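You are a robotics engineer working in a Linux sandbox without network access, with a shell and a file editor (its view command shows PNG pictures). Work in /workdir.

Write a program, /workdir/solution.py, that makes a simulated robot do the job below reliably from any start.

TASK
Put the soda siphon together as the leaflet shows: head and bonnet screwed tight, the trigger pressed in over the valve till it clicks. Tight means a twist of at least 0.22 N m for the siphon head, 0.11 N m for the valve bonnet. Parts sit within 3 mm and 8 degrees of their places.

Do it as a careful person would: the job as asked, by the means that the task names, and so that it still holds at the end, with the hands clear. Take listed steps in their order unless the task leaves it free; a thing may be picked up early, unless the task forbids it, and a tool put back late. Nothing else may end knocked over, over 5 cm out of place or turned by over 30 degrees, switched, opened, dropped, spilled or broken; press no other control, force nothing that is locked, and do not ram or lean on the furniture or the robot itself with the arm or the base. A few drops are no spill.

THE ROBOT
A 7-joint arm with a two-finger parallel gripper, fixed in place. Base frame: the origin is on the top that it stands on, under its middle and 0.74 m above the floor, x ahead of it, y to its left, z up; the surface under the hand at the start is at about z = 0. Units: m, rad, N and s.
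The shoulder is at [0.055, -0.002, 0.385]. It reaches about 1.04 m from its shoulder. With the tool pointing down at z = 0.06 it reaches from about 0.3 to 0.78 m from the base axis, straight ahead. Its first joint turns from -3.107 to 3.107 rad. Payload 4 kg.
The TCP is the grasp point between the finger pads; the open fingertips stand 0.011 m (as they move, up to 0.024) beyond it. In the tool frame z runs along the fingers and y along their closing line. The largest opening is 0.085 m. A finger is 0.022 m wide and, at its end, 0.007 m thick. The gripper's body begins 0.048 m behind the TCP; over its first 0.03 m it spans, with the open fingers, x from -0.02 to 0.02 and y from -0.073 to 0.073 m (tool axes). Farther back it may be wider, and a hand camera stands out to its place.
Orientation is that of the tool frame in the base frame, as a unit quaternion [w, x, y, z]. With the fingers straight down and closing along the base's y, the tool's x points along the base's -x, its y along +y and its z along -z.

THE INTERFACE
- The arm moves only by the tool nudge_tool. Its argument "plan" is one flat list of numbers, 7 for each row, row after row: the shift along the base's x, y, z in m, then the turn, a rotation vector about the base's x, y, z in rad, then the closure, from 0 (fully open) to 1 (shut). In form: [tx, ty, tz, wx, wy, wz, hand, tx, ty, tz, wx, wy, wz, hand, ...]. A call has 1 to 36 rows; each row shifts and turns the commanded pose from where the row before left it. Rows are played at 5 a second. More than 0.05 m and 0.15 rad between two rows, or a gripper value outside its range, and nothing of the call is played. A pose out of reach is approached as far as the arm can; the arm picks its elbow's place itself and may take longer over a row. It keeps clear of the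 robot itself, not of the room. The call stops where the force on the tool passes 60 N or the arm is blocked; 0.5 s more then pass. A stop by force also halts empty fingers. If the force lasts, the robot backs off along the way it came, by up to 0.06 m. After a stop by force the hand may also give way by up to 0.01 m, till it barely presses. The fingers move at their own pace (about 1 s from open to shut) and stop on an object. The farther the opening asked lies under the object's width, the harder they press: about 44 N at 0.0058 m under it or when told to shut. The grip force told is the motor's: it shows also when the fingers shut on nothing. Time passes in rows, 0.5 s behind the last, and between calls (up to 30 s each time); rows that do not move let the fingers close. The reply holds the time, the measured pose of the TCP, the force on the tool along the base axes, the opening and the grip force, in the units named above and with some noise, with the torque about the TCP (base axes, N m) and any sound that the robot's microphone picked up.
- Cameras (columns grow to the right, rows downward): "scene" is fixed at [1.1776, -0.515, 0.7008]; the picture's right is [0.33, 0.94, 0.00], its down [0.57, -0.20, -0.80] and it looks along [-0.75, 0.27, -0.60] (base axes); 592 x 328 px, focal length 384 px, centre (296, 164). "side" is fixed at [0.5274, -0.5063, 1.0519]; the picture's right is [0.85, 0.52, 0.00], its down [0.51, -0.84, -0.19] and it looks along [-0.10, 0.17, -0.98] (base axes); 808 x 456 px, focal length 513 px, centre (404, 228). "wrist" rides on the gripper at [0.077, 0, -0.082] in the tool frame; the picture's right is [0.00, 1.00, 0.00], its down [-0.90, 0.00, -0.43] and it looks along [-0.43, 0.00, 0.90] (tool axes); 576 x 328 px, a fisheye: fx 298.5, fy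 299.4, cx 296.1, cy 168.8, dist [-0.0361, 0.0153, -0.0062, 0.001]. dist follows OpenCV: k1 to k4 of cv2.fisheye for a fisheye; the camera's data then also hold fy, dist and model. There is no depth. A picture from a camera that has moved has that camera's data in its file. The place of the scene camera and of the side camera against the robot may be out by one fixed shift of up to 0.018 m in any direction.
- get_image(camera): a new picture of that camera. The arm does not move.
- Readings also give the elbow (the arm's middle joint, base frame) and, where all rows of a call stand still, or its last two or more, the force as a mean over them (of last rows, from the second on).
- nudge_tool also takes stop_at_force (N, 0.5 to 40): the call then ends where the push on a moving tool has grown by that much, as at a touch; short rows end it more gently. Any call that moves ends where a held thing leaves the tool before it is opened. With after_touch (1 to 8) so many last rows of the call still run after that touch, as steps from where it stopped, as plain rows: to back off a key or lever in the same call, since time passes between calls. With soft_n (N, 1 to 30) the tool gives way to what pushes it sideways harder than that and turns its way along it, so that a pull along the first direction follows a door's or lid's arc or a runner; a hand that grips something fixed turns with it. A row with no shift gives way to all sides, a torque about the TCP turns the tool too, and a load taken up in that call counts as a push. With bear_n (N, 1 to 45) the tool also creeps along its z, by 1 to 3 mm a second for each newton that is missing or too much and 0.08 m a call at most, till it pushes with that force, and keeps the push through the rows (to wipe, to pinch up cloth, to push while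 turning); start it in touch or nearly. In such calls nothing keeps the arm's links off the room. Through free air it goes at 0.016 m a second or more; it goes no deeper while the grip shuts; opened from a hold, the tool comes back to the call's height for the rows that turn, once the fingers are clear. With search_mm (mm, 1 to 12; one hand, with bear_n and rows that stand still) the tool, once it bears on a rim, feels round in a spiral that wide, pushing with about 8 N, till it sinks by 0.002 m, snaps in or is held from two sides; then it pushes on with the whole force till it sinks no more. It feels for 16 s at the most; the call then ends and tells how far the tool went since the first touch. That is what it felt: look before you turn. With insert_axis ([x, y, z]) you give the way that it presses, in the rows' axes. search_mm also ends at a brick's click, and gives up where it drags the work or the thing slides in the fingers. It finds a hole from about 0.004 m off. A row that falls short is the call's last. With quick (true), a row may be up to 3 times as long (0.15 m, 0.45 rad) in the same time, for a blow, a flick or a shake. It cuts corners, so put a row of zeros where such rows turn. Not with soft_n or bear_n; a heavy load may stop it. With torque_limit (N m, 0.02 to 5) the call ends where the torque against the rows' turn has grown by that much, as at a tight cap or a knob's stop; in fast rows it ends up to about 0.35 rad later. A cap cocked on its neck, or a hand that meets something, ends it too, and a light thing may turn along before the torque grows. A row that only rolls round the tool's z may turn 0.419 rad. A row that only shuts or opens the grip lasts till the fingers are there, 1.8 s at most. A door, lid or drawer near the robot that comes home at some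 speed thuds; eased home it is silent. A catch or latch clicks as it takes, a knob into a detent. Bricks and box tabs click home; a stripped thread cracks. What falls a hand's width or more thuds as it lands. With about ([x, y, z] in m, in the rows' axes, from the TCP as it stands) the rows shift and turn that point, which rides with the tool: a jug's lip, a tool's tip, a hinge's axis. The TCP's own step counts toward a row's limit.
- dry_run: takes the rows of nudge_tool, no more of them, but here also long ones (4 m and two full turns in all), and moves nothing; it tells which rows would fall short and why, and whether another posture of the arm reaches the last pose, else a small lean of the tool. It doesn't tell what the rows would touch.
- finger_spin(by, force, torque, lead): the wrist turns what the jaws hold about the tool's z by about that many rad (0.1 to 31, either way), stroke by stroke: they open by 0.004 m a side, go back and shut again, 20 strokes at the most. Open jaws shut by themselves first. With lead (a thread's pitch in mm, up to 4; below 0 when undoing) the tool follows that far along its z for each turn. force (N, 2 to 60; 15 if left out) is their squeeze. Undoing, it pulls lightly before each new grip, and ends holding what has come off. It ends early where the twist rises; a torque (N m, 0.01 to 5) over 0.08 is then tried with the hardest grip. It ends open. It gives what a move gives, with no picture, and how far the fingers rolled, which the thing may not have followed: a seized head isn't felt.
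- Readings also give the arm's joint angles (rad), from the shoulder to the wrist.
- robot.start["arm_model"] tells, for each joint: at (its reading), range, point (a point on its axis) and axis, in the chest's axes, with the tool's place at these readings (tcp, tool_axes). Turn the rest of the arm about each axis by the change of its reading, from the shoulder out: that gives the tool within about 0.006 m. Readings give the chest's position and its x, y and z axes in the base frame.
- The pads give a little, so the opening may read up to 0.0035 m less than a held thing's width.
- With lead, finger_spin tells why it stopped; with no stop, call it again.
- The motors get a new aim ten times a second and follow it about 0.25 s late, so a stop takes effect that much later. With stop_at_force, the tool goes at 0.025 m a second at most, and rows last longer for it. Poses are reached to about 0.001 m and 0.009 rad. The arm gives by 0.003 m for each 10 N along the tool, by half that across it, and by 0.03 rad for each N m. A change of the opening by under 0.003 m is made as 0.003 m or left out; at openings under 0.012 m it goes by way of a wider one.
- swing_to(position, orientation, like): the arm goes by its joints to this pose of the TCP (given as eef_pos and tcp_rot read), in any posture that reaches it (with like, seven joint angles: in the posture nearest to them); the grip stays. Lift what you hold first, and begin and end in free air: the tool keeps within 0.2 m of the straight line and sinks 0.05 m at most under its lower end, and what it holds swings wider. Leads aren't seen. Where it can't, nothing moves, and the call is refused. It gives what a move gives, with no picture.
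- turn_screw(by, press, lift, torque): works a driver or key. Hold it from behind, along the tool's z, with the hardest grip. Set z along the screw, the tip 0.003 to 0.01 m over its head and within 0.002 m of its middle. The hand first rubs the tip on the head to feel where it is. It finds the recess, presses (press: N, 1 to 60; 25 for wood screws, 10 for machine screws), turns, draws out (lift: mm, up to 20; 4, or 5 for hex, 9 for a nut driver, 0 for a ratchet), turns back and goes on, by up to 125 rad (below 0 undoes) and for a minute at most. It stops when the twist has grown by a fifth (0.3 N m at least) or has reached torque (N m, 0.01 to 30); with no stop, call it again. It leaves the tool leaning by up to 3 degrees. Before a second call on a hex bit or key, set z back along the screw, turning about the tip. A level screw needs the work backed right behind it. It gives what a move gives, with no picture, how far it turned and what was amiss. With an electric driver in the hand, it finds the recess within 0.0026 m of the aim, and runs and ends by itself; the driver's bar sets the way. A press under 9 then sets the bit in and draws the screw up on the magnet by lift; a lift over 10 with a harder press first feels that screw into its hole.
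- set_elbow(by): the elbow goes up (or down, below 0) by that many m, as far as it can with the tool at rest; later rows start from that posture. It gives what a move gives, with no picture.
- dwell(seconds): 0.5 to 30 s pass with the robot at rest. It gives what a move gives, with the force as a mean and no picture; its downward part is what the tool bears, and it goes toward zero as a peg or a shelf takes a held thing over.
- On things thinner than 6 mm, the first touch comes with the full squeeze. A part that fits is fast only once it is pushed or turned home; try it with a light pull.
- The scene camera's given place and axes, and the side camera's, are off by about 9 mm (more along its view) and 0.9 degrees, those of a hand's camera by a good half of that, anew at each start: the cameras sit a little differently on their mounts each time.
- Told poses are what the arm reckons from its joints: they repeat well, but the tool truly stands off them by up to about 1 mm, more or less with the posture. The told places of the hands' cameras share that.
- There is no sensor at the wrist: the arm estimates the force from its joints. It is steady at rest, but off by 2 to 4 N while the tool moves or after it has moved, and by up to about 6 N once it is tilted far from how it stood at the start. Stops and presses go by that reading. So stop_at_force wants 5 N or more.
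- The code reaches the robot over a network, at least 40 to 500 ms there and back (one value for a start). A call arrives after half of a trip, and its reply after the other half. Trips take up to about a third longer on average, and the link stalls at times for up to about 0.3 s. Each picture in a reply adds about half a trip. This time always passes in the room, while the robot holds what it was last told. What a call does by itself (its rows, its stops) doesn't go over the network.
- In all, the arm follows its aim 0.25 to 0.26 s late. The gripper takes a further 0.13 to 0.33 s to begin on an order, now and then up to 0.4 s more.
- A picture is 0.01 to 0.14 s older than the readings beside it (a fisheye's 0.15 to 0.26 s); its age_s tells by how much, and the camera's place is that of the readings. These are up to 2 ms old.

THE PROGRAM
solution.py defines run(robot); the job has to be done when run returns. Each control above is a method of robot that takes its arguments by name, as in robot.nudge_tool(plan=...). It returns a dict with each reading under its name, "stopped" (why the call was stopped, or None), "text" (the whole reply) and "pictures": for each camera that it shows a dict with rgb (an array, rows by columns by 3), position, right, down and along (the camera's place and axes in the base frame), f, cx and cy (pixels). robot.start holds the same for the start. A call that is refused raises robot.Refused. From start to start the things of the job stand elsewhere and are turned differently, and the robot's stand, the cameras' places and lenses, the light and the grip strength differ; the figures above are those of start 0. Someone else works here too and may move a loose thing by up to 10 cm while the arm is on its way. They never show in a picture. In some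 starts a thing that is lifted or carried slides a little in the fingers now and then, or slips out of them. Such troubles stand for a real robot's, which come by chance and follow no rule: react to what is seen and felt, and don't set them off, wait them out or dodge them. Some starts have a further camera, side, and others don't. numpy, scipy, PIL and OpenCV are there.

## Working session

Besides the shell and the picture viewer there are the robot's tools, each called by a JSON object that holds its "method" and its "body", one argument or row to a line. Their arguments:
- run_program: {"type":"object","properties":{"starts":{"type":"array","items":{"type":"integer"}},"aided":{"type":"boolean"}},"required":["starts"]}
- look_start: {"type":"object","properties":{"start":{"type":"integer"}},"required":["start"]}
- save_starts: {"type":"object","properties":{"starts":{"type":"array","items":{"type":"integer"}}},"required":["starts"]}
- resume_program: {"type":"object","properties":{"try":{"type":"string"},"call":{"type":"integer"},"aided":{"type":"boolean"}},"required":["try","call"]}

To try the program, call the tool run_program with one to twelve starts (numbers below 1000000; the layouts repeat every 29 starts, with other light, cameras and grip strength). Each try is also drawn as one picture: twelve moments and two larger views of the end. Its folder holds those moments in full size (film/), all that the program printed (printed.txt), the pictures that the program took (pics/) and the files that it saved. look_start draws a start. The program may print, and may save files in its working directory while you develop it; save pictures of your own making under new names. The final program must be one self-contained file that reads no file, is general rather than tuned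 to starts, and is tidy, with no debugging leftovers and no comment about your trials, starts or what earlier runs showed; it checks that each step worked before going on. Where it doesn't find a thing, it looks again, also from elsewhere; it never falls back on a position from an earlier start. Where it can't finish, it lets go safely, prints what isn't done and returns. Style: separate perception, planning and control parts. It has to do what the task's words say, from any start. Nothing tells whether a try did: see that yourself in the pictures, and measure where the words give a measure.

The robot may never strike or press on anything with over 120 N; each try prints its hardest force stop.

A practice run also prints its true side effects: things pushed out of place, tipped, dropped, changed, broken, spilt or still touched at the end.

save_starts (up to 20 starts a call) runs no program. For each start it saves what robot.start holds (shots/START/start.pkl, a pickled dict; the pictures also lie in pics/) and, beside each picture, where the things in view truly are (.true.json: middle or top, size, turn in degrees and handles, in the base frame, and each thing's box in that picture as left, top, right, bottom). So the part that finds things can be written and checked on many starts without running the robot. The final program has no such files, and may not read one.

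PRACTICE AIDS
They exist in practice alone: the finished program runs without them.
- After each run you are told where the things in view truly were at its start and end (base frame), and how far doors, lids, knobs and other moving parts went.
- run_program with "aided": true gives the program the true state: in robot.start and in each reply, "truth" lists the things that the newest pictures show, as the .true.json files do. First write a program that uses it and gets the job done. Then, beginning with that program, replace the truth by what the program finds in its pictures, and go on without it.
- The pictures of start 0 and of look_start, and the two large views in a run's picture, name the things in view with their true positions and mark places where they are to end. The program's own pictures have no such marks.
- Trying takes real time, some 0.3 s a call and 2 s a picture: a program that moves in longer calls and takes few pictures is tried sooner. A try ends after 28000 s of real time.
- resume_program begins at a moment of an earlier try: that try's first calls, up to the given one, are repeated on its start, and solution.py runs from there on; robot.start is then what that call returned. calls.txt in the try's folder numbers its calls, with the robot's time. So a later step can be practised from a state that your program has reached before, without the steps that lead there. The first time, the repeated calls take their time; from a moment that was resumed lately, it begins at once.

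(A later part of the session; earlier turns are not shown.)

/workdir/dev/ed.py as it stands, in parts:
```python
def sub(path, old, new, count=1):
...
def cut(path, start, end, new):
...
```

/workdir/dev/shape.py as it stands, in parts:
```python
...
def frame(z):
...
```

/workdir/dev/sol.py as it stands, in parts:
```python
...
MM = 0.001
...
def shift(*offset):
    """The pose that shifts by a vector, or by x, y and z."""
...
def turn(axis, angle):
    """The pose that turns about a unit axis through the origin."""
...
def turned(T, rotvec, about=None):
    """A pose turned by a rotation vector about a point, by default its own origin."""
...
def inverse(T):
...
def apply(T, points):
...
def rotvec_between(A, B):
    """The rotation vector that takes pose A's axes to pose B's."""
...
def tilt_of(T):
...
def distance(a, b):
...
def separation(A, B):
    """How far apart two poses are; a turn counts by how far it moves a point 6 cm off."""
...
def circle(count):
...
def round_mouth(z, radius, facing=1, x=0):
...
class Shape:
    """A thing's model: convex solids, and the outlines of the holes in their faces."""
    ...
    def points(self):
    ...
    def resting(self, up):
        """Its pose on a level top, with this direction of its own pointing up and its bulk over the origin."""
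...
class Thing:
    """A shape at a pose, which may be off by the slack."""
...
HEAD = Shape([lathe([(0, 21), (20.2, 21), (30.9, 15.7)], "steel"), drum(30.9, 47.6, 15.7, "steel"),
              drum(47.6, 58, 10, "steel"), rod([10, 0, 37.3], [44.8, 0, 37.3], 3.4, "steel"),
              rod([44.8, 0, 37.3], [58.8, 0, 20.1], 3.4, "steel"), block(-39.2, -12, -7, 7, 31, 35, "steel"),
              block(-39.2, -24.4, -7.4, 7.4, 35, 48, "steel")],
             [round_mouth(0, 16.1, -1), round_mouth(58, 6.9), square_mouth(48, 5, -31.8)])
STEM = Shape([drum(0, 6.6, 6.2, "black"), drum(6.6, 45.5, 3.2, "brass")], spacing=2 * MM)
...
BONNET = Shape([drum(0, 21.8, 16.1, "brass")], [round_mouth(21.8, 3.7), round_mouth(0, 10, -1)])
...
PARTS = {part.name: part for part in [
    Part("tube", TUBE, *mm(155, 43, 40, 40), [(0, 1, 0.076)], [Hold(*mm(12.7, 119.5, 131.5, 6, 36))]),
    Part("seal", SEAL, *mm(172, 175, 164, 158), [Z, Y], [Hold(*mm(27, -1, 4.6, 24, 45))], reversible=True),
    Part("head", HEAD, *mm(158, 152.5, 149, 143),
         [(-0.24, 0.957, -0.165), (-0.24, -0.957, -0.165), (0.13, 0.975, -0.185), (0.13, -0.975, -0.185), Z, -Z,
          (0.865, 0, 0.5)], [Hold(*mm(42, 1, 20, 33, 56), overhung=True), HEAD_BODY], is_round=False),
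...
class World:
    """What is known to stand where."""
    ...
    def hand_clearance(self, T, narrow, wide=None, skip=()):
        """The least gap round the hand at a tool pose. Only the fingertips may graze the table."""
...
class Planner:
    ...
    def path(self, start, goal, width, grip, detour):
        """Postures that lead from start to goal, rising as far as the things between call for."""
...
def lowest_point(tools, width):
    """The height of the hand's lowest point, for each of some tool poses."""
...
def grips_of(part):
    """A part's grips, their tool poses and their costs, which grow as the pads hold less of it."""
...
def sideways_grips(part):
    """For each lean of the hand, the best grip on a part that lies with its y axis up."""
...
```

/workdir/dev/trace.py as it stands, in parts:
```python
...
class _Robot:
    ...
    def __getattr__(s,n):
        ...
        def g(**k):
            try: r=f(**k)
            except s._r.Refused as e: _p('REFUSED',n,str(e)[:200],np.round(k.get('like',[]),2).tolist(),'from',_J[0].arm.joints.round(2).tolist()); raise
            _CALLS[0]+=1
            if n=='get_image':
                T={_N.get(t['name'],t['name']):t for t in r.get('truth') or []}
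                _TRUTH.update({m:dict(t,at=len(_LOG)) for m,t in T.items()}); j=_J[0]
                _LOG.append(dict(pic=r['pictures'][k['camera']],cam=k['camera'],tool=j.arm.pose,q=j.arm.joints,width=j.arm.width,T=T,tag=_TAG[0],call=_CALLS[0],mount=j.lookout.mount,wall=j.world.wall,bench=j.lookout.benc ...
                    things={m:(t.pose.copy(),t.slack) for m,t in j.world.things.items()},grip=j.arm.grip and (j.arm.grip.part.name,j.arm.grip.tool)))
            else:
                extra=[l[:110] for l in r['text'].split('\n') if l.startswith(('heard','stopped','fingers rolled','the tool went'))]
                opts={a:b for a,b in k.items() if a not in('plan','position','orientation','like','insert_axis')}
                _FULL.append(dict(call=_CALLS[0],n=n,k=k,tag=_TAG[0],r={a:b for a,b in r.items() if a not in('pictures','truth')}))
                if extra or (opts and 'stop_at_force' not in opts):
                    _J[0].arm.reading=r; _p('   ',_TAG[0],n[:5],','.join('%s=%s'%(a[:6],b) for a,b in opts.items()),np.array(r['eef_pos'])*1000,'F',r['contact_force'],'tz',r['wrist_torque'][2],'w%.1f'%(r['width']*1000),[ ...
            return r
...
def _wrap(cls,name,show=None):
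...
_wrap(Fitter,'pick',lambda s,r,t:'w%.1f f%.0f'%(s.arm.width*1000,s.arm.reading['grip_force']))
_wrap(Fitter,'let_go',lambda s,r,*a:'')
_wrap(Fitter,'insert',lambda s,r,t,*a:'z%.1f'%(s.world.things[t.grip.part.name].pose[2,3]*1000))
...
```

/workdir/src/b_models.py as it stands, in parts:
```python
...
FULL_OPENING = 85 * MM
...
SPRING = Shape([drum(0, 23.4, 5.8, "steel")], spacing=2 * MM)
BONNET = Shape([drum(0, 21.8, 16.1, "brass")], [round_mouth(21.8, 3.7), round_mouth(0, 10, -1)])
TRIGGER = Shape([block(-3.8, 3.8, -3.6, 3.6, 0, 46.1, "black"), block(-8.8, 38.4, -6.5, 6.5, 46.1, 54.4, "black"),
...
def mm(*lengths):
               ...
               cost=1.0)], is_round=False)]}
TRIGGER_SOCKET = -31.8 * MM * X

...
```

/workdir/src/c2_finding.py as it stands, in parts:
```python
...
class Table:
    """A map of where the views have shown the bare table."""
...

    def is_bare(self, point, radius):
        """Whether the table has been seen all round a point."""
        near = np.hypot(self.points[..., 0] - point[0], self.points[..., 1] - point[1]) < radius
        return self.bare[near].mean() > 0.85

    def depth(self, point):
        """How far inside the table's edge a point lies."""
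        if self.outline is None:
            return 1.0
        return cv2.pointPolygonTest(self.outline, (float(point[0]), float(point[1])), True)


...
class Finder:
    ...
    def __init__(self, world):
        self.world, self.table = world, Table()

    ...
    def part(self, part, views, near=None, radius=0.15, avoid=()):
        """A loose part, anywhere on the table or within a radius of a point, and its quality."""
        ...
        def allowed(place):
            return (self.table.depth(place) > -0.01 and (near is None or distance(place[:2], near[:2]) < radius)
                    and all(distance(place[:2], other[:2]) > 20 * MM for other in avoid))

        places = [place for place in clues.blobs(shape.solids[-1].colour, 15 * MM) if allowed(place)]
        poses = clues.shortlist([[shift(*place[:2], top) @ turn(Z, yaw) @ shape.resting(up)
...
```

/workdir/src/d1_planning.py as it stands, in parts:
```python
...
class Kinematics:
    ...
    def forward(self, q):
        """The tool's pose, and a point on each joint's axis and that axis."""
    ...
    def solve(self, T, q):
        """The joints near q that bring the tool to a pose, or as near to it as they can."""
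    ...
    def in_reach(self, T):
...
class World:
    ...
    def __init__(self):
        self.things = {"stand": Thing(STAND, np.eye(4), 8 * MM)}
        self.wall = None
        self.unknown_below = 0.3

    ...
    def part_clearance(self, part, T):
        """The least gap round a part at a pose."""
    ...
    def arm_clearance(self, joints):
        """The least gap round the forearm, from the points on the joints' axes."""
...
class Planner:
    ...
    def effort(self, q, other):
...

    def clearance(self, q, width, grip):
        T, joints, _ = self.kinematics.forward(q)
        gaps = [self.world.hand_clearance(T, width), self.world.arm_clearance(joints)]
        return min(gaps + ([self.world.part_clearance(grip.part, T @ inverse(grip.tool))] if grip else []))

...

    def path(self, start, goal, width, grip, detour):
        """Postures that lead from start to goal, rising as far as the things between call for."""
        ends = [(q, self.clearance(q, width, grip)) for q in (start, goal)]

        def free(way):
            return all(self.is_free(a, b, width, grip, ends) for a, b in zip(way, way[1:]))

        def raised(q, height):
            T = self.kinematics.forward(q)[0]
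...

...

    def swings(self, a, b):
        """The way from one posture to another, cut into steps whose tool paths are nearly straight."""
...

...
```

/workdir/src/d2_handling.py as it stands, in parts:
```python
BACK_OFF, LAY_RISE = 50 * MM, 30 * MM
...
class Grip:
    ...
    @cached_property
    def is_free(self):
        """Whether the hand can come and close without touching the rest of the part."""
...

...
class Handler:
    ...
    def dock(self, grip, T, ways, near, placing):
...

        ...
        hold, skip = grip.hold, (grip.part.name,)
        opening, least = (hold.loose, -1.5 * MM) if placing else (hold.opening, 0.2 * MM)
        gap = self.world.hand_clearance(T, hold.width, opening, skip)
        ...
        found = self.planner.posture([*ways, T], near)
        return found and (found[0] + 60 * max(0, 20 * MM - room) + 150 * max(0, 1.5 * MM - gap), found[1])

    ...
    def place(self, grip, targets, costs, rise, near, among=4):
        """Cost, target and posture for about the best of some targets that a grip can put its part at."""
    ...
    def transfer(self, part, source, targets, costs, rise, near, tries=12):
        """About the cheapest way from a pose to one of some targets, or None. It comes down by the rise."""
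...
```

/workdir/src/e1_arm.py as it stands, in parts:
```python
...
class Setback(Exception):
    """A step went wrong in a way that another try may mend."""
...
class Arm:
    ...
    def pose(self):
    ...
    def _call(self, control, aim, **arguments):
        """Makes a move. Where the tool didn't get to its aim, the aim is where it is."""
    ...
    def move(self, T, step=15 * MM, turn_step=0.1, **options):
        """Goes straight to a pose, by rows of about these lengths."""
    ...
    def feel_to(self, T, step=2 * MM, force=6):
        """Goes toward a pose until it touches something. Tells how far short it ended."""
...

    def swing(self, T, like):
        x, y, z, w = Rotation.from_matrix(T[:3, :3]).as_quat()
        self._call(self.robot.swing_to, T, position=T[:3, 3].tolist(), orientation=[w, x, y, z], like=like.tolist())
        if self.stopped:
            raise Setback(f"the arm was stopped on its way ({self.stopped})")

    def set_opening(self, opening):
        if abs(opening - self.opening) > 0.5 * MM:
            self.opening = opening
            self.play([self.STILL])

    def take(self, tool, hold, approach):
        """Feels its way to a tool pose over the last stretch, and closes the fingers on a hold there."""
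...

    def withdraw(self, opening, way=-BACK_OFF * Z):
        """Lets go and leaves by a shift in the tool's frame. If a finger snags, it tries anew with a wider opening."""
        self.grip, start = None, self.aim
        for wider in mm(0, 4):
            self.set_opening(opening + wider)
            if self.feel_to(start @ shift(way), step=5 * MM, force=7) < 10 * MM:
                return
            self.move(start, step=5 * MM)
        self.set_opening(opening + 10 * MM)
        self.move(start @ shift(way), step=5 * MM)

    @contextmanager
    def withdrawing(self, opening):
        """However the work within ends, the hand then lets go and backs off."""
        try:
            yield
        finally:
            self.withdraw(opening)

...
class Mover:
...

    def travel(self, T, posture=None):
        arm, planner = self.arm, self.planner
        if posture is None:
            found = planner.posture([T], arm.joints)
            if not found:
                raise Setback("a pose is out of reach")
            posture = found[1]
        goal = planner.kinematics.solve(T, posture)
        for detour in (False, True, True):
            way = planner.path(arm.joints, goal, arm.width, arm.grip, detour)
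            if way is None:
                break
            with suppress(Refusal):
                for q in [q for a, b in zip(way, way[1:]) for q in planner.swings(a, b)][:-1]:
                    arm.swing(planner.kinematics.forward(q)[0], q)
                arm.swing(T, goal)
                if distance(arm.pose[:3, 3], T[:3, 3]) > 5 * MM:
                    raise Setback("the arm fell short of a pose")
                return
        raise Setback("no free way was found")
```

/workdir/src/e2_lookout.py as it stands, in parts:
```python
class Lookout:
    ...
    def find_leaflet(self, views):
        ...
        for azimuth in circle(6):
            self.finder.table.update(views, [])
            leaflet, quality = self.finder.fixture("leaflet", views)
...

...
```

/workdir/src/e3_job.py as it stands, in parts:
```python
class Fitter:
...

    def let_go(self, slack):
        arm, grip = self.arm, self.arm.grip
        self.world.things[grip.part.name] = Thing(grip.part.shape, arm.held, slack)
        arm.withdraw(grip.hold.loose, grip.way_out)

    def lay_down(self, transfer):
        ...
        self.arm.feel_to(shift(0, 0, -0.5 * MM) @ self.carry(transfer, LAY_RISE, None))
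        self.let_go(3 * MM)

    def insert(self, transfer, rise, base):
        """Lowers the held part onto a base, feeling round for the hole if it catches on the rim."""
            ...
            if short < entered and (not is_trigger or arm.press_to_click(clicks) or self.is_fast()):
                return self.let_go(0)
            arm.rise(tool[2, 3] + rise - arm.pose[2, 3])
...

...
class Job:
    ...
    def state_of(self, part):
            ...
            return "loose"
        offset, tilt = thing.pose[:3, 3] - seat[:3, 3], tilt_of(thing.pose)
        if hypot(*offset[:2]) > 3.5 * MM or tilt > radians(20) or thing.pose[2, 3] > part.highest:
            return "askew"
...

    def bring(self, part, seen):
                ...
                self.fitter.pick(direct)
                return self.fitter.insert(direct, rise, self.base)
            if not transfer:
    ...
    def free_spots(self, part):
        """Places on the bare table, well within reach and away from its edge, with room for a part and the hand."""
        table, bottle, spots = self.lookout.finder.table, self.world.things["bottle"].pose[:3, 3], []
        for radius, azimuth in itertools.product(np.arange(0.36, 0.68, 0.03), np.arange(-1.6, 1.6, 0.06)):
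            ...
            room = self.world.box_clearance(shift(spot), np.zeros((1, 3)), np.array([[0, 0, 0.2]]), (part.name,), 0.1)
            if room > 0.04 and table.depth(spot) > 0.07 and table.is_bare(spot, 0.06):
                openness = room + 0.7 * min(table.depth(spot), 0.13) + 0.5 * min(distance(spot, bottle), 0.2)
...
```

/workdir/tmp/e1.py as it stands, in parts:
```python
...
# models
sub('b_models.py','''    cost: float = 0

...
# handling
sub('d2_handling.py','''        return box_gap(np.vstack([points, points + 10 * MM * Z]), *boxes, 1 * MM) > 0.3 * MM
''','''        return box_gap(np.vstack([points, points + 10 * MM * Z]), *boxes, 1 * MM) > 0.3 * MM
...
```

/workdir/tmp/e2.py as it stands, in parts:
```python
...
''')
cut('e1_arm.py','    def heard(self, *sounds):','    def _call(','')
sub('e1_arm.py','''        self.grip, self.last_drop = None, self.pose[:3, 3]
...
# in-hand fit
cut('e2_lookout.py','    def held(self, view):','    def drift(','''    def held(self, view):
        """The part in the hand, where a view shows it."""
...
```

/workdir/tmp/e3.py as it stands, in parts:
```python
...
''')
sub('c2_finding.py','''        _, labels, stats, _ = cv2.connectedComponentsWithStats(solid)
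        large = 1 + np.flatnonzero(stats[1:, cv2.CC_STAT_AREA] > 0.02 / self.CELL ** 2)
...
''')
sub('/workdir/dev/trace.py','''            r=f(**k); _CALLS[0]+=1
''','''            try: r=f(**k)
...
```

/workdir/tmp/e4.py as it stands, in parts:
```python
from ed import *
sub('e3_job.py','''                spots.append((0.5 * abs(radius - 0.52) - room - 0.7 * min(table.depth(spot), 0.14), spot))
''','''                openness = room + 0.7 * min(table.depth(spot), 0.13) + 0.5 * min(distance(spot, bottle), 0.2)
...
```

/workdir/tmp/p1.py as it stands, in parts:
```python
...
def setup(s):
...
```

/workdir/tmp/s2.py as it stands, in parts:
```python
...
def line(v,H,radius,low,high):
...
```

```bash
cd /workdir && python tmp/c.py 030_start2 306 326 | cut -c1-130; grep "trigger" runs/030_start2/trace.txt | tail -9 | cut -c1-150; python tmp/c.py 030_start11 318 328 | cut -c1-130;  grep "trigger" runs/030_start11/trace.txt | tail -6 | cut -c1-150; cat tmp/v.py
```

```text
306 swing 0 [] [ 256.9 -507.1  270.3] yaw 180 tilt 90 q7 -0.04 w8.0 g32 [1.0, -0.1, 1.8] -0.04 
307 swing 0 [] [ 257.  -507.4  225.4] yaw -159 tilt 90 q7 0.03 w8.0 g32 [2.0, 0.4, 1.3] -0.09 
309 nudge 2 [] [ 259.1 -507.3  224.9] yaw -174 tilt 91 q7 0.02 w8.0 g32 [1.4, 0.7, 2.4] -0.23 
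311 nudge 2 [] [ 257.8 -506.4  224.9] yaw -169 tilt 91 q7 0.02 w8.0 g32 [0.7, 0.6, 2.3] -0.1 
312 nudge 12 [6] [ 257.8 -506.5  220.2] yaw 179 tilt 91 q7 0.03 w8.0 g32 [0.0, 0.2, 3.2] -0.03 stopped in row 6: the force on
313 nudge 9 [7] [ 257.8 -506.4  220.2] yaw 171 tilt 91 q7 0.03 w8.0 g32 [-0.4, 0.3, 3.3] 0.08 stopped in row 4: the force on
314 nudge 10 [8, 3] [ 254.4 -506.4  214.8] yaw 148 tilt 91 q7 0.04 w8.0 g32 [1.8, -1.1, 2.3] 0.2 stopped in row 10: it sank and
315 nudge 3 [] [ 254.3 -506.2  225. ] yaw 149 tilt 92 q7 0.03 w8.0 g32 [0.9, -1.3, 1.6] 0.06 
316 swing 0 [] [ 257.7 -507.8  224.8] yaw 171 tilt 91 q7 0.02 w8.0 g32 [0.8, 0.2, 1.9] -0.1 
318 nudge 2 [] [ 257.5 -507.8  224.8] yaw 168 tilt 91 q7 0.02 w8.0 g32 [0.9, 0.0, 2.0] -0.07 
319 nudge 12 [6] [ 258.4 -507.3  220.4] yaw 168 tilt 92 q7 0.03 w8.0 g32 [0.6, -0.2, 3.7] 0.08 stopped in row 6: the force on
320 nudge 10 [7] [ 258.9 -507.9  204.2] yaw 168 tilt 91 q7 0.04 w8.0 g32 [2.6, -2.4, 8.3] 0.18 
321 nudge 15 [12] [ 259.  -508.   203.9] yaw 168 tilt 91 q7 0.04 w8.0 g32 [1.9, -1.3, 11.8] 0.17 
322 nudge 15 [25] [ 259.5 -508.8  202.6] yaw 157 tilt 92 q7 0.05 w8.0 g32 [-0.2, 1.5, 23.8] 0.16 
323 nudge 1 [] [ 258.8 -510.2  202.6] yaw 152 tilt 92 q7 0.05 w11.6 g0 [-0.1, -3.4, 2.9] 0.02 
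324 nudge 10 [7] [ 258.4 -510.4  202.4] yaw 153 tilt 92 q7 0.04 w11.6 g0 [-0.2, -2.7, 1.3] 0.22 stopped in row 2: the force on
325 nudge 2 [] [ 258.9 -509.3  202.8] yaw 147 tilt 92 q7 0.05 w11.2 g0 [-0.8, -3.9, 1.8] 0.18 
326 nudge 1 [] [ 258.9 -510.   203.3] yaw 142 tilt 92 q7 0.05 w15.6 g0 [-0.3, -4.9, 1.9] 0.09 
[292 705s] note trigger q1.43 n2 err[-0.4 -0.1 -0.5] tilt 90/90 yaw 80/79
[292 705s] transfer trigger a90 back2 up0 tilt0 g0.1 c2.6
[308 737s] held trigger moved [ 0.5 -0.2 -0.7] rot [-0.2 -0.8 -0.3] e0.75 err[ 0.3 -0.8  0.5] tilt 1/0 yaw 64/64
[310 738s] held trigger moved [-0.1  0.1 -0.1] rot [-0.1  0.   0. ] e0.73 err[ 0.4 -0.6  0.1] tilt 0/1 yaw 65/65
[317 749s] held trigger moved [ 0.3 -0.2 -0.1] rot [-0.2  0.  -0.2] e0.74 err[-0.  -0.8  0.4] tilt 0/1 yaw 65/65
[338 788s] on_siphon trigger q1.40 off [ 1.4 -0.6  0.5] err[-0.8 -0.9  0.8] tilt 0/0 yaw 66/66
[338 788s] state_of trigger home
319 nudge 2 [] [ 415.7 -176.5  225.7] yaw -89 tilt 89 q7 -0.23 w7.9 g38 [-0.5, -0.9, 2.5] 0.13 
321 nudge 2 [] [ 415.  -177.2  224.7] yaw -51 tilt 90 q7 -0.22 w7.9 g38 [-0.5, -0.2, 3.2] 0.16 
322 nudge 12 [6] [ 415.  -177.4  215.5] yaw -21 tilt 90 q7 -0.21 w7.9 g38 [0.0, -2.0, 4.7] 0.31 stopped in row 8: the force on
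323 nudge 7 [7] [ 416.1 -175.4  212.9] yaw -15 tilt 90 q7 -0.21 w7.9 g38 [2.8, -0.2, 2.1] 0.44 stopped in row 4: the force on
324 nudge 10 [8, 3] [ 413.9 -175.8  205.2] yaw 7 tilt 91 q7 -0.18 w7.9 g39 [5.7, 3.0, 12.3] 0.29 
325 nudge 15 [12] [ 413.8 -175.9  205.2] yaw 7 tilt 91 q7 -0.18 w7.9 g37 [4.5, 2.9, 12.8] 0.12 
326 nudge 15 [25] [ 415.7 -175.1  203. ] yaw 10 tilt 91 q7 -0.18 w7.9 g38 [6.7, 2.6, 25.1] 0.03 
327 nudge 1 [] [ 416.5 -176.2  203.8] yaw 6 tilt 91 q7 -0.18 w11.5 g0 [2.0, -2.6, 2.9] 0.17 
328 nudge 10 [7] [ 413.5 -178.7  201.3] yaw 9 tilt 91 q7 -0.18 w12.0 g0 [1.6, -2.6, 3.1] 0.47 stopped in row 2: the force on
[304 824s] note trigger q1.35 n2 err[ 0.9  1.8 -0.5] tilt 90/90 yaw -111/-111
[304 824s] transfer trigger a90 back4 up0 tilt0 g0.2 c2.6
[318 852s] held trigger moved [-0.2 -0.1 -0.1] rot [ 0.8 -0.7  0.5] e0.64 err[ 1.9 -0.8  0.4] tilt 1/0 yaw 148/149
[320 854s] held trigger moved [-0.5 -0.1  0.8] rot [0.  0.7 0.1] e0.66 err[2.5 0.2 1.1] tilt 1/1 yaw 149/150
[337 908s] on_siphon trigger q1.14 off [0.3 0.  0.1] err[ 1.  -0.8  0.4] tilt 0/0 yaw 149/149
[337 908s] state_of trigger home
import sys; sys.path[:0]=['dev','tmp']
from logs import *
# usage: v.py RUN name:index ...   (overlay of the world's thing, or raw:index)
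L=rlog(sys.argv[1]); ims=[]
for a in sys.argv[2:]:
    n,i=a.split(':'); e=L[int(i)] if i[0]!='c' else min(L,key=lambda e:abs(e['call']-int(i[1:])))
    if n=='raw': ims.append(raw(e)); continue
    w=world_of(e); t=w.things.get(n) or Thing(ALL[n],e['tool']@inverse(e['grip'][1]))
    ims.append(label(overlay(e['view'],[t],size=328,half=max(.025,1.2*t.shape.radius)),'%d c%d %s'%(e['i'],e['call'],e['tag'])))
H=328; rows=[[]]
for im in ims:
    if sum(x.shape[1] for x in rows[-1])+im.shape[1]>1750: rows.append([])
    rows[-1].append(im)
W=max(sum(x.shape[1] for x in r) for r in rows)
cv2.imwrite('tmp/m1.png',np.vstack([np.hstack(r+[np.zeros((H,W-sum(x.shape[1] for x in r),3),np.uint8)]) for r in rows]))
```

```bash
cd /workdir && python tmp/c.py 030_start2 326 331 | cut -c1-130; python tmp/c.py 030_start11 328 333 | cut -c1-130; grep -c "let_go nudge stop" runs/030*/trace.txt; grep "screw_.* nudge stop_a=7" runs/030*/trace.txt | cut -c1-150;  grep -h "let_go nudge stop" runs/030*/trace.txt | cut -c1-150
```

```text
326 nudge 1 [] [ 258.9 -510.   203.3] yaw 142 tilt 92 q7 0.05 w15.6 g0 [-0.3, -4.9, 1.9] 0.09 
327 nudge 11 [7] [ 241.7 -498.   206. ] yaw 144 tilt 93 q7 0.07 w16.4 g0 [0.7, -0.5, 2.1] 0.01 stopped in row 7: the force on
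328 nudge 6 [] [ 258.6 -510.3  202.8] yaw 156 tilt 92 q7 0.04 w15.9 g0 [-1.5, -2.0, 1.6] 0.0 
329 nudge 1 [] [ 258.5 -511.1  203.4] yaw 149 tilt 92 q7 0.05 w21.2 g0 [-1.1, -3.6, 2.5] 0.13 
330 nudge 11 [] [ 214.9 -487.7  199.9] yaw 163 tilt 92 q7 0.07 w22.0 g0 [1.9, 0.2, 1.4] -0.09 
331 swing 0 [] [ 215.  -487.4  320. ] yaw 165 tilt 92 q7 -0.11 w22.0 g0 [0.7, 0.5, 0.7] -0.03 
328 nudge 10 [7] [ 413.5 -178.7  201.3] yaw 9 tilt 91 q7 -0.18 w12.0 g0 [1.6, -2.6, 3.1] 0.47 stopped in row 2: the force on
329 nudge 2 [] [ 416.6 -174.5  203.1] yaw 6 tilt 91 q7 -0.18 w11.5 g0 [1.4, -3.2, 2.2] 0.26 
330 nudge 1 [] [ 416.5 -174.9  203.2] yaw 7 tilt 91 q7 -0.18 w16.3 g0 [3.1, -2.8, 1.8] 0.31 
331 nudge 10 [7] [ 389.1 -216.6  201.6] yaw 9 tilt 91 q7 -0.22 w16.8 g0 [0.4, -1.9, 3.7] 0.31 
332 swing 0 [] [ 388.5 -216.8  321. ] yaw 2 tilt 91 q7 -0.35 w16.8 g0 [0.2, -2.3, 0.6] 0.23 
333 swing 0 [] [ 389.5 -143.2  291.8] yaw -83 tilt 58 q7 -0.39 w16.8 g0 [0.5, -1.8, 3.2] 0.18 
runs/030_start1/trace.txt:0
runs/030_start10/trace.txt:1
runs/030_start11/trace.txt:1
runs/030_start12/trace.txt:1
runs/030_start2/trace.txt:2
runs/030_start4/trace.txt:1
runs/030_start7/trace.txt:0
runs/030_start9/trace.txt:1
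[311 794s]     let_go nudge stop_a=7 [ 408.1 -279.5  204.8] F [-4.2, 2.5, 3.9] tz -0.89 w12.2 ['stopped in row 2: force']
[328 891s]     let_go nudge stop_a=7 [ 413.5 -178.7  201.3] F [1.6, -2.6, 3.1] tz 0.47 w12.0 ['stopped in row 2: force']
[367 925s]     let_go nudge stop_a=7 [511.7 189.4 202.2] F [-3.8, 1.8, 3.6] tz -0.49 w11.6 ['stopped in row 2: force']
[324 765s]     let_go nudge stop_a=7 [ 258.4 -510.4  202.4] F [-0.2, -2.7, 1.3] tz 0.22 w11.6 ['stopped in row 2: force']
[327 769s]     let_go nudge stop_a=7 [ 241.7 -498.   206. ] F [0.7, -0.5, 2.1] tz 0.01 w16.4 ['stopped in row 7: force']
[344 888s]     let_go nudge stop_a=7 [ 510.7 -278.5  208.6] F [2.2, -3.3, 0.4] tz 0.43 w11.6 ['stopped in row 2: force']
[315 786s]     let_go nudge stop_a=7 [ 411.4 -278.9  201.1] F [4.0, 1.9, 4.5] tz 0.22 w11.6 ['stopped in row 2: force']
```

```bash
cd /workdir && for r in 1 10 11 12 2 4 9; do grep "transfer trigger" runs/030_start$r/trace.txt | tail -1 | cut -d' ' -f5-| tr '\n' ' '; tail -22 runs/030_start$r/trace.txt | grep -c "insert nudge stop"; done; cat > tmp/g1.py <<'EOF'
import sys; sys.path[:0]=['dev','tmp']
from logs import *
w=World(); w.unknown_below=0; w.things={'head':Thing(HEAD,shift(0,0,.143),0),'bonnet':Thing(Shape(BONNET.solids,spacing=float(sys.argv[1])*MM),shift(0,0,.192),0),'stem':Thing(STEM,shift(0,0,.177),0)}
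P=PARTS['trigger']; S=shift(-.0318,0,.179); seen=set()
for g in sideways_grips(P)*0+grips_of(P)[0]:
    if g.hold is P.holds[0] and g.is_free and g.style[2]<.003 and g.style[3]==0 and g.style[5]==0 and 55<np.degrees(g.style[0])<110 and g.style[1]>0:
        T=S@g.tool; pick=P.shape.resting(Y)@g.tool; pick2=P.shape.resting(-Y)@g.tool
        print('a%.0f b%.0f u%.0f c%.2f closed %.1f loose %.1f  table %.1f'%(np.degrees(g.style[0]),g.style[1]*1e3,g.style[2]*1e3,g.cost,w.hand_clearance(T,.008)*1e3,w.hand_clearance(T,.008,g.hold.loose)*1e3,max(lowest_point(pick,.008),lowest_point(pick2,.008))*1e3))
EOF
python tmp/g1.py 1.5 | paste - -
```

```text
a66 back8 up2 tilt24 g1.3 c4.1 0
a80 back4 up0 tilt10 g0.2 c3.0 2
a90 back4 up0 tilt0 g0.2 c2.6 2
a90 back2 up0 tilt0 g0.1 c2.4 1
a90 back2 up0 tilt0 g0.1 c2.6 3
a72 back4 up0 tilt18 g0.2 c2.3 2
a90 back4 up0 tilt0 g0.2 c2.7 0
a60 b4 u0 c0.16 closed -0.7 loose -2.6  table -2.3	a60 b6 u0 c0.53 closed -0.5 loose -2.3  table -0.3
a60 b8 u0 c1.16 closed -0.3 loose -1.7  table 1.7	a60 b8 u2 c1.20 closed -0.3 loose -1.7  table 1.7
a66 b2 u0 c0.08 closed -0.8 loose -2.6  table -3.0	a66 b4 u0 c0.16 closed -0.6 loose -2.4  table -1.0
a66 b4 u2 c0.20 closed -0.7 loose -2.4  table -1.0	a66 b6 u0 c0.67 closed -0.3 loose -1.9  table 1.0
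a66 b6 u2 c0.64 closed -0.3 loose -1.9  table 1.0	a66 b8 u0 c1.29 closed -0.0 loose -1.3  table 3.0
a66 b8 u2 c1.33 closed 0.2 loose -1.3  table 3.0	a72 b2 u0 c0.08 closed -0.7 loose -2.5  table -1.6
a72 b2 u2 c0.12 closed -0.7 loose -2.5  table -1.6	a72 b4 u0 c0.16 closed -0.5 loose -2.1  table 0.4
a72 b4 u2 c0.20 closed -0.5 loose -1.9  table 0.4	a72 b6 u0 c0.73 closed -0.3 loose -1.4  table 2.4
a72 b6 u2 c0.77 closed -0.3 loose -1.3  table 2.4	a72 b8 u0 c1.57 closed 0.2 loose -0.8  table 4.4
a72 b8 u2 c1.61 closed 0.3 loose -1.0  table 4.4	a80 b2 u0 c0.08 closed -0.5 loose -2.4  table 0.2
a80 b2 u2 c0.12 closed -0.5 loose -2.4  table 0.2	a80 b4 u0 c0.16 closed -0.3 loose -1.9  table 2.2
a80 b4 u2 c0.20 closed -0.3 loose -1.9  table 2.2	a80 b6 u0 c0.73 closed 0.2 loose -1.3  table 4.2
a80 b6 u2 c0.77 closed 0.2 loose -1.3  table 4.2	a90 b2 u0 c0.08 closed -0.3 loose -1.9  table 2.5
a90 b2 u2 c0.12 closed -0.3 loose -1.9  table 2.5	a90 b4 u0 c0.16 closed 0.2 loose -1.3  table 4.5
a90 b4 u2 c0.20 closed 0.2 loose -1.3  table 4.5	a90 b6 u0 c0.24 closed 0.8 loose -0.8  table 6.5
a90 b6 u2 c0.28 closed 0.8 loose -0.8  table 6.5	
```

```bash
cd /workdir && for r in 10 12 4 9; do tail -18 runs/030_start$r/trace.txt | grep "insert nudge\|held\|drift\|insert z" | cut -c1-120; echo; done; python tmp/v.py 030_start2 raw:c310 raw:c317 trigger:c310 head:c310
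```

```text
[304 778s] held trigger moved [-0.2  0.3  0.9] rot [-0.3 -0.3  0.1] e0.74 err[ 1.3 -1.1 -0.1] tilt 0/2 yaw 139/139
[304 778s] drift head [-1.   0.5  0. ]
[306 782s]     insert nudge stop_a=6 [ 407.3 -278.3  215.7] F [-4.3, 1.8, 2.6] tz -0.98 w8.0 ['stopped in row 10: force'
[307 784s]     insert nudge stop_a=7 [ 407.5 -278.2  208.5] F [-3.0, 1.8, 4.6] tz -1.03 w8.0 ['stopped in row 5: force']
[308 787s]     insert nudge bear_n=12 [ 408.1 -278.5  207.5] F [-0.8, 1.7, 11.1] tz -1.08 w8.0 []
[309 791s]     insert nudge bear_n=25 [ 408.5 -278.7  206. ] F [-3.8, 1.2, 25.8] tz -1.04 w8.0 ['heard: snap']
[314 799s] insert z178.8

[335 859s] held trigger moved [ 0.7 -0.  -0.3] rot [-0.   0.5  0.1] e0.69 err[-0.4 -1.1 -0.6] tilt 90/90 yaw 45/45
[361 910s] held trigger moved [-0.3  0.  -0.1] rot [ 0.   0.2 -0.2] e0.67 err[-0.6 -1.7  0.5] tilt 0/0 yaw 31/31
[361 910s] drift head [ 0.4 -0.6  0.1]
[363 914s]     insert nudge stop_a=6 [512.8 190.  211.5] F [0.1, 0.6, 3.8] tz -0.7 w8.1 ['stopped in row 10: force']
[364 918s]     insert nudge bear_n=12 [512.8 190.3 204. ] F [-2.3, 1.5, 12.9] tz -0.72 w8.1 []
[365 922s]     insert nudge bear_n=25 [513.  190.  202.7] F [-7.2, -0.3, 25.1] tz -0.72 w8.1 ['heard: snap']
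[370 930s] insert z178.5

[306 808s] held trigger moved [0.  0.1 0.6] rot [-0.1 -1.   0.1] e0.76 err[-1.1  0.2 -0.7] tilt 90/90 yaw -0/0
[308 809s] held trigger moved [ 0.1 -0.  -0.2] rot [-0.1 -0.1 -0.1] e0.77 err[-1.7 -0.3 -0. ] tilt 90/90 yaw -0/0
[335 870s] held trigger moved [0.2 0.2 0.1] rot [-0.4  1.  -0.1] e0.67 err[ 1.8 -1.2  0.1] tilt 1/0 yaw 140/140
[335 870s] drift head [-0.7  0.8  0.1]
[337 871s] held trigger moved [ 0.6  0.2 -0.1] rot [-0.1  0.2 -0.2] e0.68 err[ 2.2 -0.6 -0. ] tilt 0/1 yaw 140/141
[337 871s] drift head [-1.   0.2  0. ]
[339 876s]     insert nudge stop_a=6 [ 510.8 -276.6  219.3] F [2.1, -3.0, -1.3] tz 0.2 w8.1 ['stopped in row 11: force']
[340 878s]     insert nudge stop_a=7 [ 509.9 -277.1  213.1] F [2.4, -3.6, 1.7] tz 0.3 w8.1 ['stopped in row 6: force']
[341 881s]     insert nudge bear_n=12 [ 511.  -277.3  211.6] F [3.1, -4.4, 11.6] tz 0.41 w8.1 []
[342 885s]     insert nudge bear_n=25 [ 511.3 -277.1  210.5] F [1.8, -4.0, 25.3] tz 0.42 w8.1 ['heard: snap']
[347 893s] insert z179.6

[309 772s] held trigger moved [-0.3 -0.   0.5] rot [ 0.1 -1.  -0.1] e0.70 err[ 1.8 -0.1 -0.1] tilt 1/0 yaw 143/143
[309 772s] drift head [ 0.1 -0.5 -0.1]
[312 780s]     insert nudge bear_n=12 [ 411.6 -278.3  203.4] F [1.7, 2.5, 12.1] tz 0.17 w8.0 []
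[313 783s]     insert nudge bear_n=25 [ 411.8 -278.2  201.8] F [-0.2, 3.1, 26.7] tz 0.32 w8.0 ['heard: snap']
[318 791s] insert z178.2
```

View /workdir/tmp/m1.png

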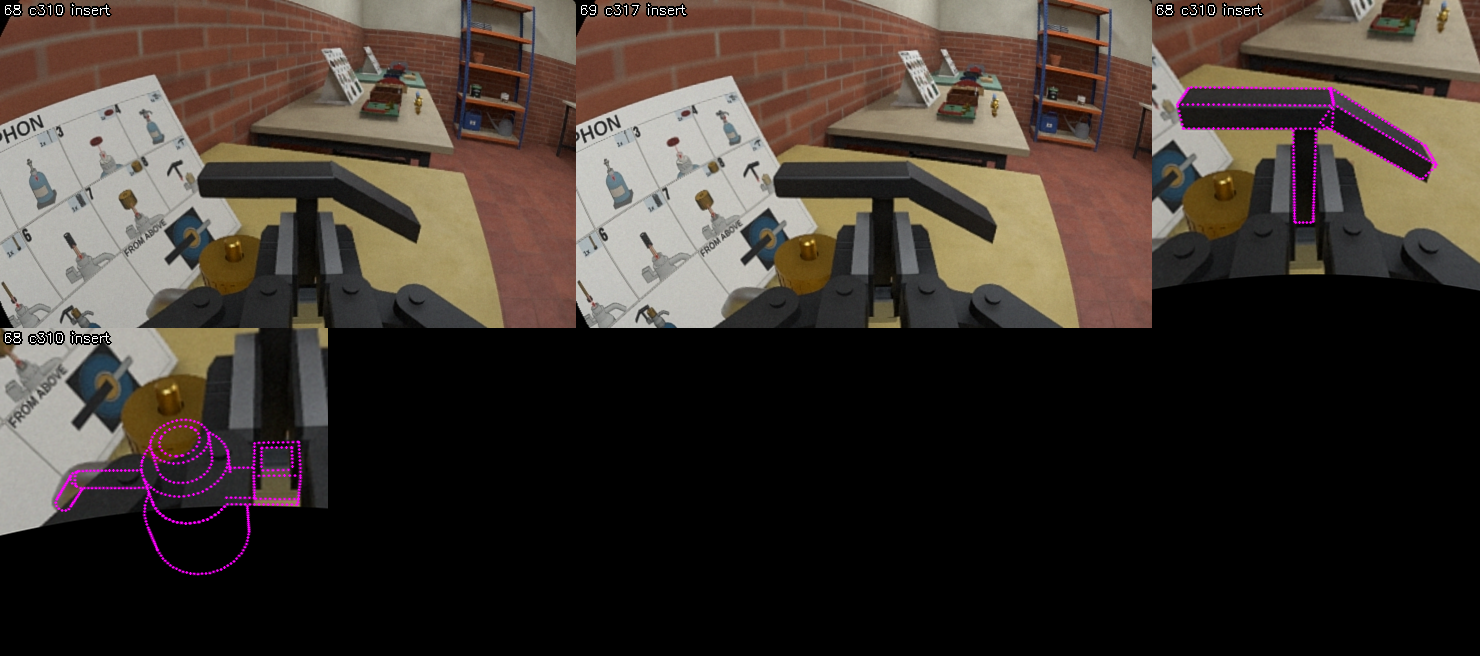

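```bash
cd /workdir && export OMP_NUM_THREADS=1; cp -r src bak/src_030; cat > tmp/e5.py <<'EOF'
from ed import *
sub('b_models.py','[round_mouth(21.8, 3.7), round_mouth(0, 10, -1)])','[round_mouth(21.8, 3.7), round_mouth(0, 10, -1)], spacing=1.5 * MM)')
sub('d2_handling.py','(hold.loose, -1.5 * MM)','(hold.loose, -2 * MM)')
sub('d2_handling.py','+ 150 * max(0, 1.5 * MM - gap)','+ 180 * max(0, 1.5 * MM - gap)')
sub('b_models.py','TRIGGER_SOCKET = -31.8 * MM * X','TRIGGER_SOCKET = -32.1 * MM * X')
cut('e1_arm.py','    def withdraw(self, opening, way','    @contextmanager','''    def withdraw(self, opening, way=-BACK_OFF * Z):
        """Lets go and leaves by a shift in the tool's frame."""
        self.grip = None
        self.set_opening(opening)
        self.move(self.aim @ shift(way), step=10 * MM)

    def withdraw_warily(self, opening, way):
        """The same, but where a finger snags, the hand goes back and opens wider."""
        self.grip, start = None, self.aim
        for wider in mm(0, 8):
            self.set_opening(opening + wider)
            if self.feel_to(start @ shift(way), step=5 * MM, force=7) < 10 * MM:
                return
            self.move(start, step=5 * MM)
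        self.withdraw(FULL_OPENING, way)

''')
sub('e3_job.py','''        arm.withdraw(grip.hold.loose, grip.way_out)''','''        withdraw = arm.withdraw_warily if grip.hold.overhung and on_siphon else arm.withdraw
        withdraw(grip.hold.loose, grip.way_out)''')
sub('e3_job.py','''    def let_go(self, slack):''','''    def let_go(self, on_siphon):''')
sub('e3_job.py','Thing(grip.part.shape, arm.held, slack)','Thing(grip.part.shape, arm.held, 0 if on_siphon else 3 * MM)')
sub('e3_job.py','self.let_go(3 * MM)','self.let_go(on_siphon=False)')
sub('e3_job.py','self.let_go(0)','self.let_go(on_siphon=True)')
sub('e3_job.py','return self.fitter.insert(direct, rise, self.base)','return self.fitter.insert(direct, rise, "bonnet" if part.name == "trigger" else self.base)')
# askew check at the neck
sub('e3_job.py','''        offset, tilt = thing.pose[:3, 3] - seat[:3, 3], tilt_of(thing.pose)
''','''        above_neck = max(0, PARTS["tube"].entry - part.seat) * Z * (part.name == "tube")
        offset, tilt = apply(thing.pose, above_neck) - apply(seat, above_neck), tilt_of(thing.pose)
''')
# the table belongs to the world
s=open('src/c2_finding.py').read()
sub('c2_finding.py','self.world, self.table = world, Table()','self.world, self.table = world, world.table')
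sub('d1_planning.py','''        self.wall = None
''','''        self.table, self.wall = Table(), None
''')
for f in ('e2_lookout.py','e3_job.py'):
    t=open('src/'+f).read().replace('self.lookout.finder.table','self.world.table').replace('self.finder.table','self.world.table'); open('src/'+f,'w').write(t)
cut('c2_finding.py','    def is_bare(self, point, radius):','    def depth(self, point):','''    def bare_share(self, point, radius):
        """How much of the ground round a point has been seen to be bare table."""
        near = np.hypot(self.points[..., 0] - point[0], self.points[..., 1] - point[1]) < radius
        return self.bare[near].sum() / max(near.sum(), 1)

''')
sub('e3_job.py','table.is_bare(spot, 0.06)','table.bare_share(spot, 0.06) > 0.85')
sub('c2_finding.py','''            return (self.table.depth(place) > -0.01 and (near is None or distance(place[:2], near[:2]) < radius)
                    and all(distance(place[:2], other[:2]) > 20 * MM for other in avoid))
''','''            return (self.table.depth(place) > -0.01 and (near is None or distance(place[:2], near[:2]) < radius)
                    and all(distance(place[:2], other[:2]) > 20 * MM for other in avoid)
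                    and hypot(*place[:2]) > 0.17 and self.table.bare_share(place, 0.09) > 0.2)
''')
# paths
cut('d1_planning.py','    def path(self, start, goal, width, grip, detour):','    def swings(','''    def raised(self, q, height):
        T = self.kinematics.forward(q)[0]
        return self.kinematics.solve(shift(Z * (height - T[2, 3])) @ T, q) if height > T[2, 3] + 0.01 else q

    def halfway(self, a, b):
        """A posture between two others that has the tool on the straight line."""
        A, B, T = (self.kinematics.forward(q)[0] for q in (a, b, (a + b) / 2))
        return self.kinematics.solve(pose(T[:3, :3], (A + B)[:3, 3] / 2), (a + b) / 2)

    def exposure(self, way):
        """How far a way carries a part high up or near the table's edge, whence it could fall to the floor."""
        total = 0
        for a, b in zip(way, way[1:]):
            places = [self.kinematics.forward(a + t * (b - a))[0][:3, 3] for t in (0.15, 0.5, 0.85)]
            odds = [np.exp(-max(0, self.world.table.depth(place)) / (0.4 * abs(place[2]) + 0.02)) for place in places]
            total += (np.mean(odds) + 0.05) * (self.effort(a, b) + 0.1)
        return total

    def ways(self, start, goal, carrying, detour):
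        """Lists of postures from start to goal, the better ones first."""
        heights = [] if detour else np.arange(self.CRUISE, 0.6, 0.05)
        ups, downs = ([self.raised(q, height) for height in heights] for q in (start, goal))
        if carrying:
            ups, downs = ({id(q): q for q in postures}.values() for postures in (ups, downs))
            yield from sorted(([start, up, *via, down, goal] for up, down in itertools.product(ups, downs)
                               for via in ([], [self.halfway(up, down)])), key=self.exposure)
        else:
            yield from ([start, up, down, goal] for up, down in zip(ups, downs))
        for _ in range(150):
            up, down = (self.raised(q, self.random.uniform(self.CRUISE, 0.45)) for q in (start, goal))
            via = (up + down) / 2 + self.random.normal(0, 0.35, 7) - [0, 0.3, 0, 0, 0, 0, 0]
            yield [start, up, np.clip(via, *(self.kinematics.limits + [0.2, -0.2]).T), down, goal]

    def path(self, start, goal, width, grip, detour):
        """Postures that lead freely from start to goal, or None."""
        ends = [(q, self.clearance(q, width, grip)) for q in (start, goal)]

        @cache
        def free(a, b):
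            return self.is_free(np.array(a), np.array(b), width, grip, ends)

        return next((way for way in self.ways(start, goal, grip is not None, detour)
                     if all(free(tuple(a), tuple(b)) for a, b in zip(way, way[1:]))), None)

    def is_line_free(self, A, B, width, grip):
        """Whether the hand may go straight from one pose to another."""
        poses = [shift(t * (B - A)[:3, 3]) @ turned(A, t * rotvec_between(A, B)) for t in np.linspace(0, 1, 30)]
        gaps = [self.tool_clearance(T, width, grip) for T in poses]
        return self.kinematics.in_reach(np.array(poses)).all() and min(gaps) > min(self.MARGIN, gaps[0], gaps[-1]) - 2 * MM

''')
cut('d1_planning.py','    def clearance(self, q, width, grip):','    def is_free(','''    def tool_clearance(self, T, width, grip):
        """The least gap round the hand and what it holds."""
        gap = self.world.hand_clearance(T, width)
        return min(gap, self.world.part_clearance(grip.part, T @ inverse(grip.tool))) if grip else gap

    def clearance(self, q, width, grip):
        T, joints, _ = self.kinematics.forward(q)
        return min(self.tool_clearance(T, width, grip), self.world.arm_clearance(joints))

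''')
cut('e1_arm.py','    def travel(self, T, posture=None):',None,'''    def travel(self, T, posture=None):
        """Takes the tool to a pose. Where a swing is refused, it goes that stretch straight, or finds another way."""
        arm, planner = self.arm, self.planner
        if posture is None:
            found = planner.posture([T], arm.joints)
            if not found:
                raise Setback("a pose is out of reach")
            posture = found[1]
        goal, detour = planner.kinematics.solve(T, posture), False
        for _ in range(5):
            way = planner.path(arm.joints, goal, arm.width, arm.grip, detour)
            if way is None:
                break
            steps = [(planner.kinematics.forward(q)[0], q) for a, b in zip(way, way[1:]) for q in planner.swings(a, b)]
            for step, q in [*steps[:-1], (T, goal)]:
                if not arm.swing(step, q):
                    detour = separation(arm.pose, step) < 5 * MM or not self.go_straight(step)
                    break
            else:
                if distance(arm.pose[:3, 3], T[:3, 3]) > 5 * MM:
                    raise Setback("the arm fell short of a pose")
                return
        raise Setback("no free way was found")

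    def go_straight(self, T):
        """Takes the tool straight to a pose if that way is free. Tells whether it got there."""
        arm = self.arm
        if self.planner.is_line_free(arm.pose, T, arm.width, arm.grip):
            arm.move(T, step=20 * MM)
        return separation(arm.pose, T) < 5 * MM
''')
cut('e1_arm.py','    def swing(self, T, like):','    def set_opening','''    def swing(self, T, like):
        """Goes to a pose by the joints. Tells whether the robot found a way."""
        x, y, z, w = Rotation.from_matrix(T[:3, :3]).as_quat()
        try:
            self._call(self.robot.swing_to, T, position=T[:3, 3].tolist(), orientation=[w, x, y, z], like=like.tolist())
        except Refusal:
            return False
        if self.stopped:
            raise Setback(f"the arm was stopped on its way ({self.stopped})")
        return True

''')
sub('/workdir/dev/trace.py','j.lookout.finder.table.outline','j.world.table.outline')
sub('/workdir/dev/trace.py',"_wrap(Fitter,'let_go',lambda s,r,*a:'')","_wrap(Fitter,'let_go'); _wrap(Mover,'go_straight',lambda s,r,*a:'REFUSED -> %s'%r); _wrap(Planner,'path',lambda s,r,*a:'' if r else 'NONE')")
sub('/workdir/dev/trace.py',"str(e)[:200],","str(e)[:10],'moved',")
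EOF
PYTHONPATH=dev python tmp/e5.py; ./build.sh dev/trace.py
cat > tmp/p2.py <<'EOF'
import sys; sys.path[:0]=['dev','tmp']
from p1 import *
for s in map(int,sys.argv[1].split(',')):
    st,w,pl,h,B=setup(s); q=pl.posture([shift(B[0,3],B[1,3],.3)@turn(X,pi)],np.array(st['joint angles']))[1]; out=[]
    w.table.outline=cv2.convexHull(apply(B,[(-.65,-.24,0),(.65,-.24,0),(.65,.48,0),(-.65,.48,0)])[:,:2].astype(np.float32))
    for n,p in PARTS.items():
        S=B@shift(-.0318*(n=='trigger'),0,p.release); targets=[S@turn(Z,a) for a in (circle(24) if n!='trigger' else [0])]; rise=p.entry-p.release+.012
        if n in w.things and n in('head','trigger','bonnet','tube'):
            tr=h.transfer(p,w.things[n].pose,targets,0,rise,q)
            if tr:
                del w.things[n]; K=pl.kinematics; a=K.solve(shift(0,0,tr.lift)@tr.source@tr.grip.tool,tr.pick_posture); b=K.solve(shift(0,0,rise)@tr.target@tr.grip.tool,tr.place_posture)
                t0=time.time(); way=pl.path(a,b,tr.grip.hold.width,tr.grip,False); dt=time.time()-t0
                out.append(n[:4]+' '+(' '.join('%.0f/%.0f'%(P[2]*100,w.table.depth(P)*100) for x in way[1:-1] for P in [K.forward(x)[0][:3,3]])+' x%.2f'%pl.exposure(way) if way else 'NONE')+' %.0fs'%dt)
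        w.things[n]=Thing(p.shape,B@shift(-.0318*(n=='trigger'),0,p.seat),0)
    print(s,' | '.join(out),flush=True)
EOF
tmp/par2.sh tmp/p2.py
```

```text
0 tube 24/18 30/21 37/24 x0.68 0s | head 12/16 20/19 27/23 x0.78 1s | bonn 12/28 22/30 32/24 x0.42 0s | trig 12/34 24/30 37/26 x0.53 2s
1 tube 19/14 37/24 x0.63 0s | head 22/33 27/23 x0.44 1s | bonn 12/11 32/24 x0.56 0s
2 tube 24/34 37/25 x0.36 0s | head 12/11 27/23 x0.39 0s | bonn 12/13 32/24 x0.49 0s
3 tube 19/32 28/28 37/24 x0.47 0s | head 17/12 22/18 27/23 x1.13 1s | bonn 12/9 22/16 32/24 x0.97 0s
4 tube 24/27 37/25 x0.48 0s | head 12/13 20/18 27/23 x0.77 1s | bonn 17/17 32/24 x0.50 0s
5 tube 24/18 37/23 x0.55 0s | head 17/22 22/22 27/23 x0.57 1s | bonn 12/3 32/24 x0.77 0s | trig 12/11 47/26 x1.07 1s
6 tube 19/23 37/24 x0.62 0s | head 12/11 22/17 32/23 x0.80 1s | bonn 27/35 26/24 x0.18 0s | trig 27/14 32/26 x1.07 1s
7 tube 24/23 30/24 37/25 x0.55 0s | head 12/15 20/19 27/22 x0.71 1s | bonn 12/10 32/24 x0.42 0s | trig 22/32 27/29 32/26 x0.69 2s
8 tube 24/18 30/21 37/24 x0.66 0s | head 12/9 20/16 27/23 x0.81 1s | bonn 17/29 32/24 x0.26 0s
9 tube 24/23 37/24 x0.52 0s | head 17/10 24/17 32/24 x1.07 1s | bonn 32/20 26/24 x0.41 0s
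10 tube 19/22 37/24 x0.53 0s | head 12/9 22/24 x0.38 0s | bonn 12/32 32/24 x0.28 0s | trig 12/17 37/26 x0.88 1s
11 tube 24/7 30/16 37/24 x1.00 0s | head 12/10 32/24 x0.62 1s | bonn 12/8 32/24 x0.67 0s | trig 22/17 29/22 37/26 x0.95 1s
12 tube 19/26 37/25 x0.35 0s | head 17/10 32/23 x0.71 1s | bonn 12/6 22/15 32/24 x1.05 0s
13 tube 19/7 28/16 37/24 x0.76 0s | head 27/16 42/23 x0.94 1s | bonn 12/14 22/19 32/24 x0.56 0s | trig 12/4 52/26 x1.45 1s
14 tube 24/13 37/24 x0.66 0s | head 12/7 20/15 27/23 x0.91 1s | bonn 22/21 32/24 x0.32 0s | trig 12/28 32/26 x0.49 1s
15 tube 19/16 37/24 x0.64 0s | head 12/14 22/19 32/23 x0.92 1s | bonn 12/12 32/24 x0.50 0s
16 tube 19/28 37/25 x0.40 0s | head 12/11 20/17 27/23 x0.81 1s | bonn 12/21 32/24 x0.40 0s
17 tube 24/27 37/25 x0.50 0s | head 12/20 17/22 22/23 x0.47 1s | bonn 12/11 32/24 x0.63 0s
18 tube 19/22 37/24 x0.61 0s | head 12/9 19/16 27/23 x0.80 1s | bonn 12/14 22/19 32/24 x0.75 0s | trig 12/27 32/26 x0.76 1s
19 tube 24/15 30/20 37/25 x0.71 0s | head 22/7 37/23 x1.03 1s | bonn 12/14 32/24 x0.52 0s
20 tube 24/22 37/24 x0.51 0s | head 12/9 25/16 37/23 x1.00 1s | bonn 12/15 22/20 32/24 x0.60 0s | trig 12/35 27/26 x0.29 0s
21 tube 24/25 30/24 37/24 x0.64 0s | head 27/35 27/24 x0.57 1s | bonn 12/12 32/24 x0.48 0s | trig 27/26 32/26 x0.54 1s
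22 tube 19/12 28/18 37/24 x0.74 0s | head 12/7 22/15 32/23 x1.05 1s | bonn 22/24 32/24 x0.32 0s
23 tube 19/12 28/18 37/24 x0.78 0s | head 12/13 22/18 32/23 x0.74 1s | bonn 12/12 32/24 x0.44 0s
24 tube 24/21 30/23 37/24 x0.68 0s | head 32/17 27/22 x1.09 1s | bonn NONE 1s
25 tube 24/27 30/26 37/24 x0.46 0s | head 12/16 20/20 27/24 x0.80 1s | bonn NONE 1s | trig 12/9 22/18 32/26 x1.02 1s
26 tube 24/25 37/24 x0.51 0s | head 12/14 20/19 27/23 x0.71 1s | bonn 12/8 32/24 x0.64 0s | trig 32/7 32/26 x1.44 1s
27 tube 24/23 30/23 37/24 x0.64 0s | head 12/7 20/15 27/23 x0.98 1s | bonn 12/17 22/20 32/23 x0.60 0s
28 tube 19/18 28/21 37/24 x0.67 0s | head 12/10 37/23 x0.83 1s | bonn 12/6 32/24 x0.65 0s
```

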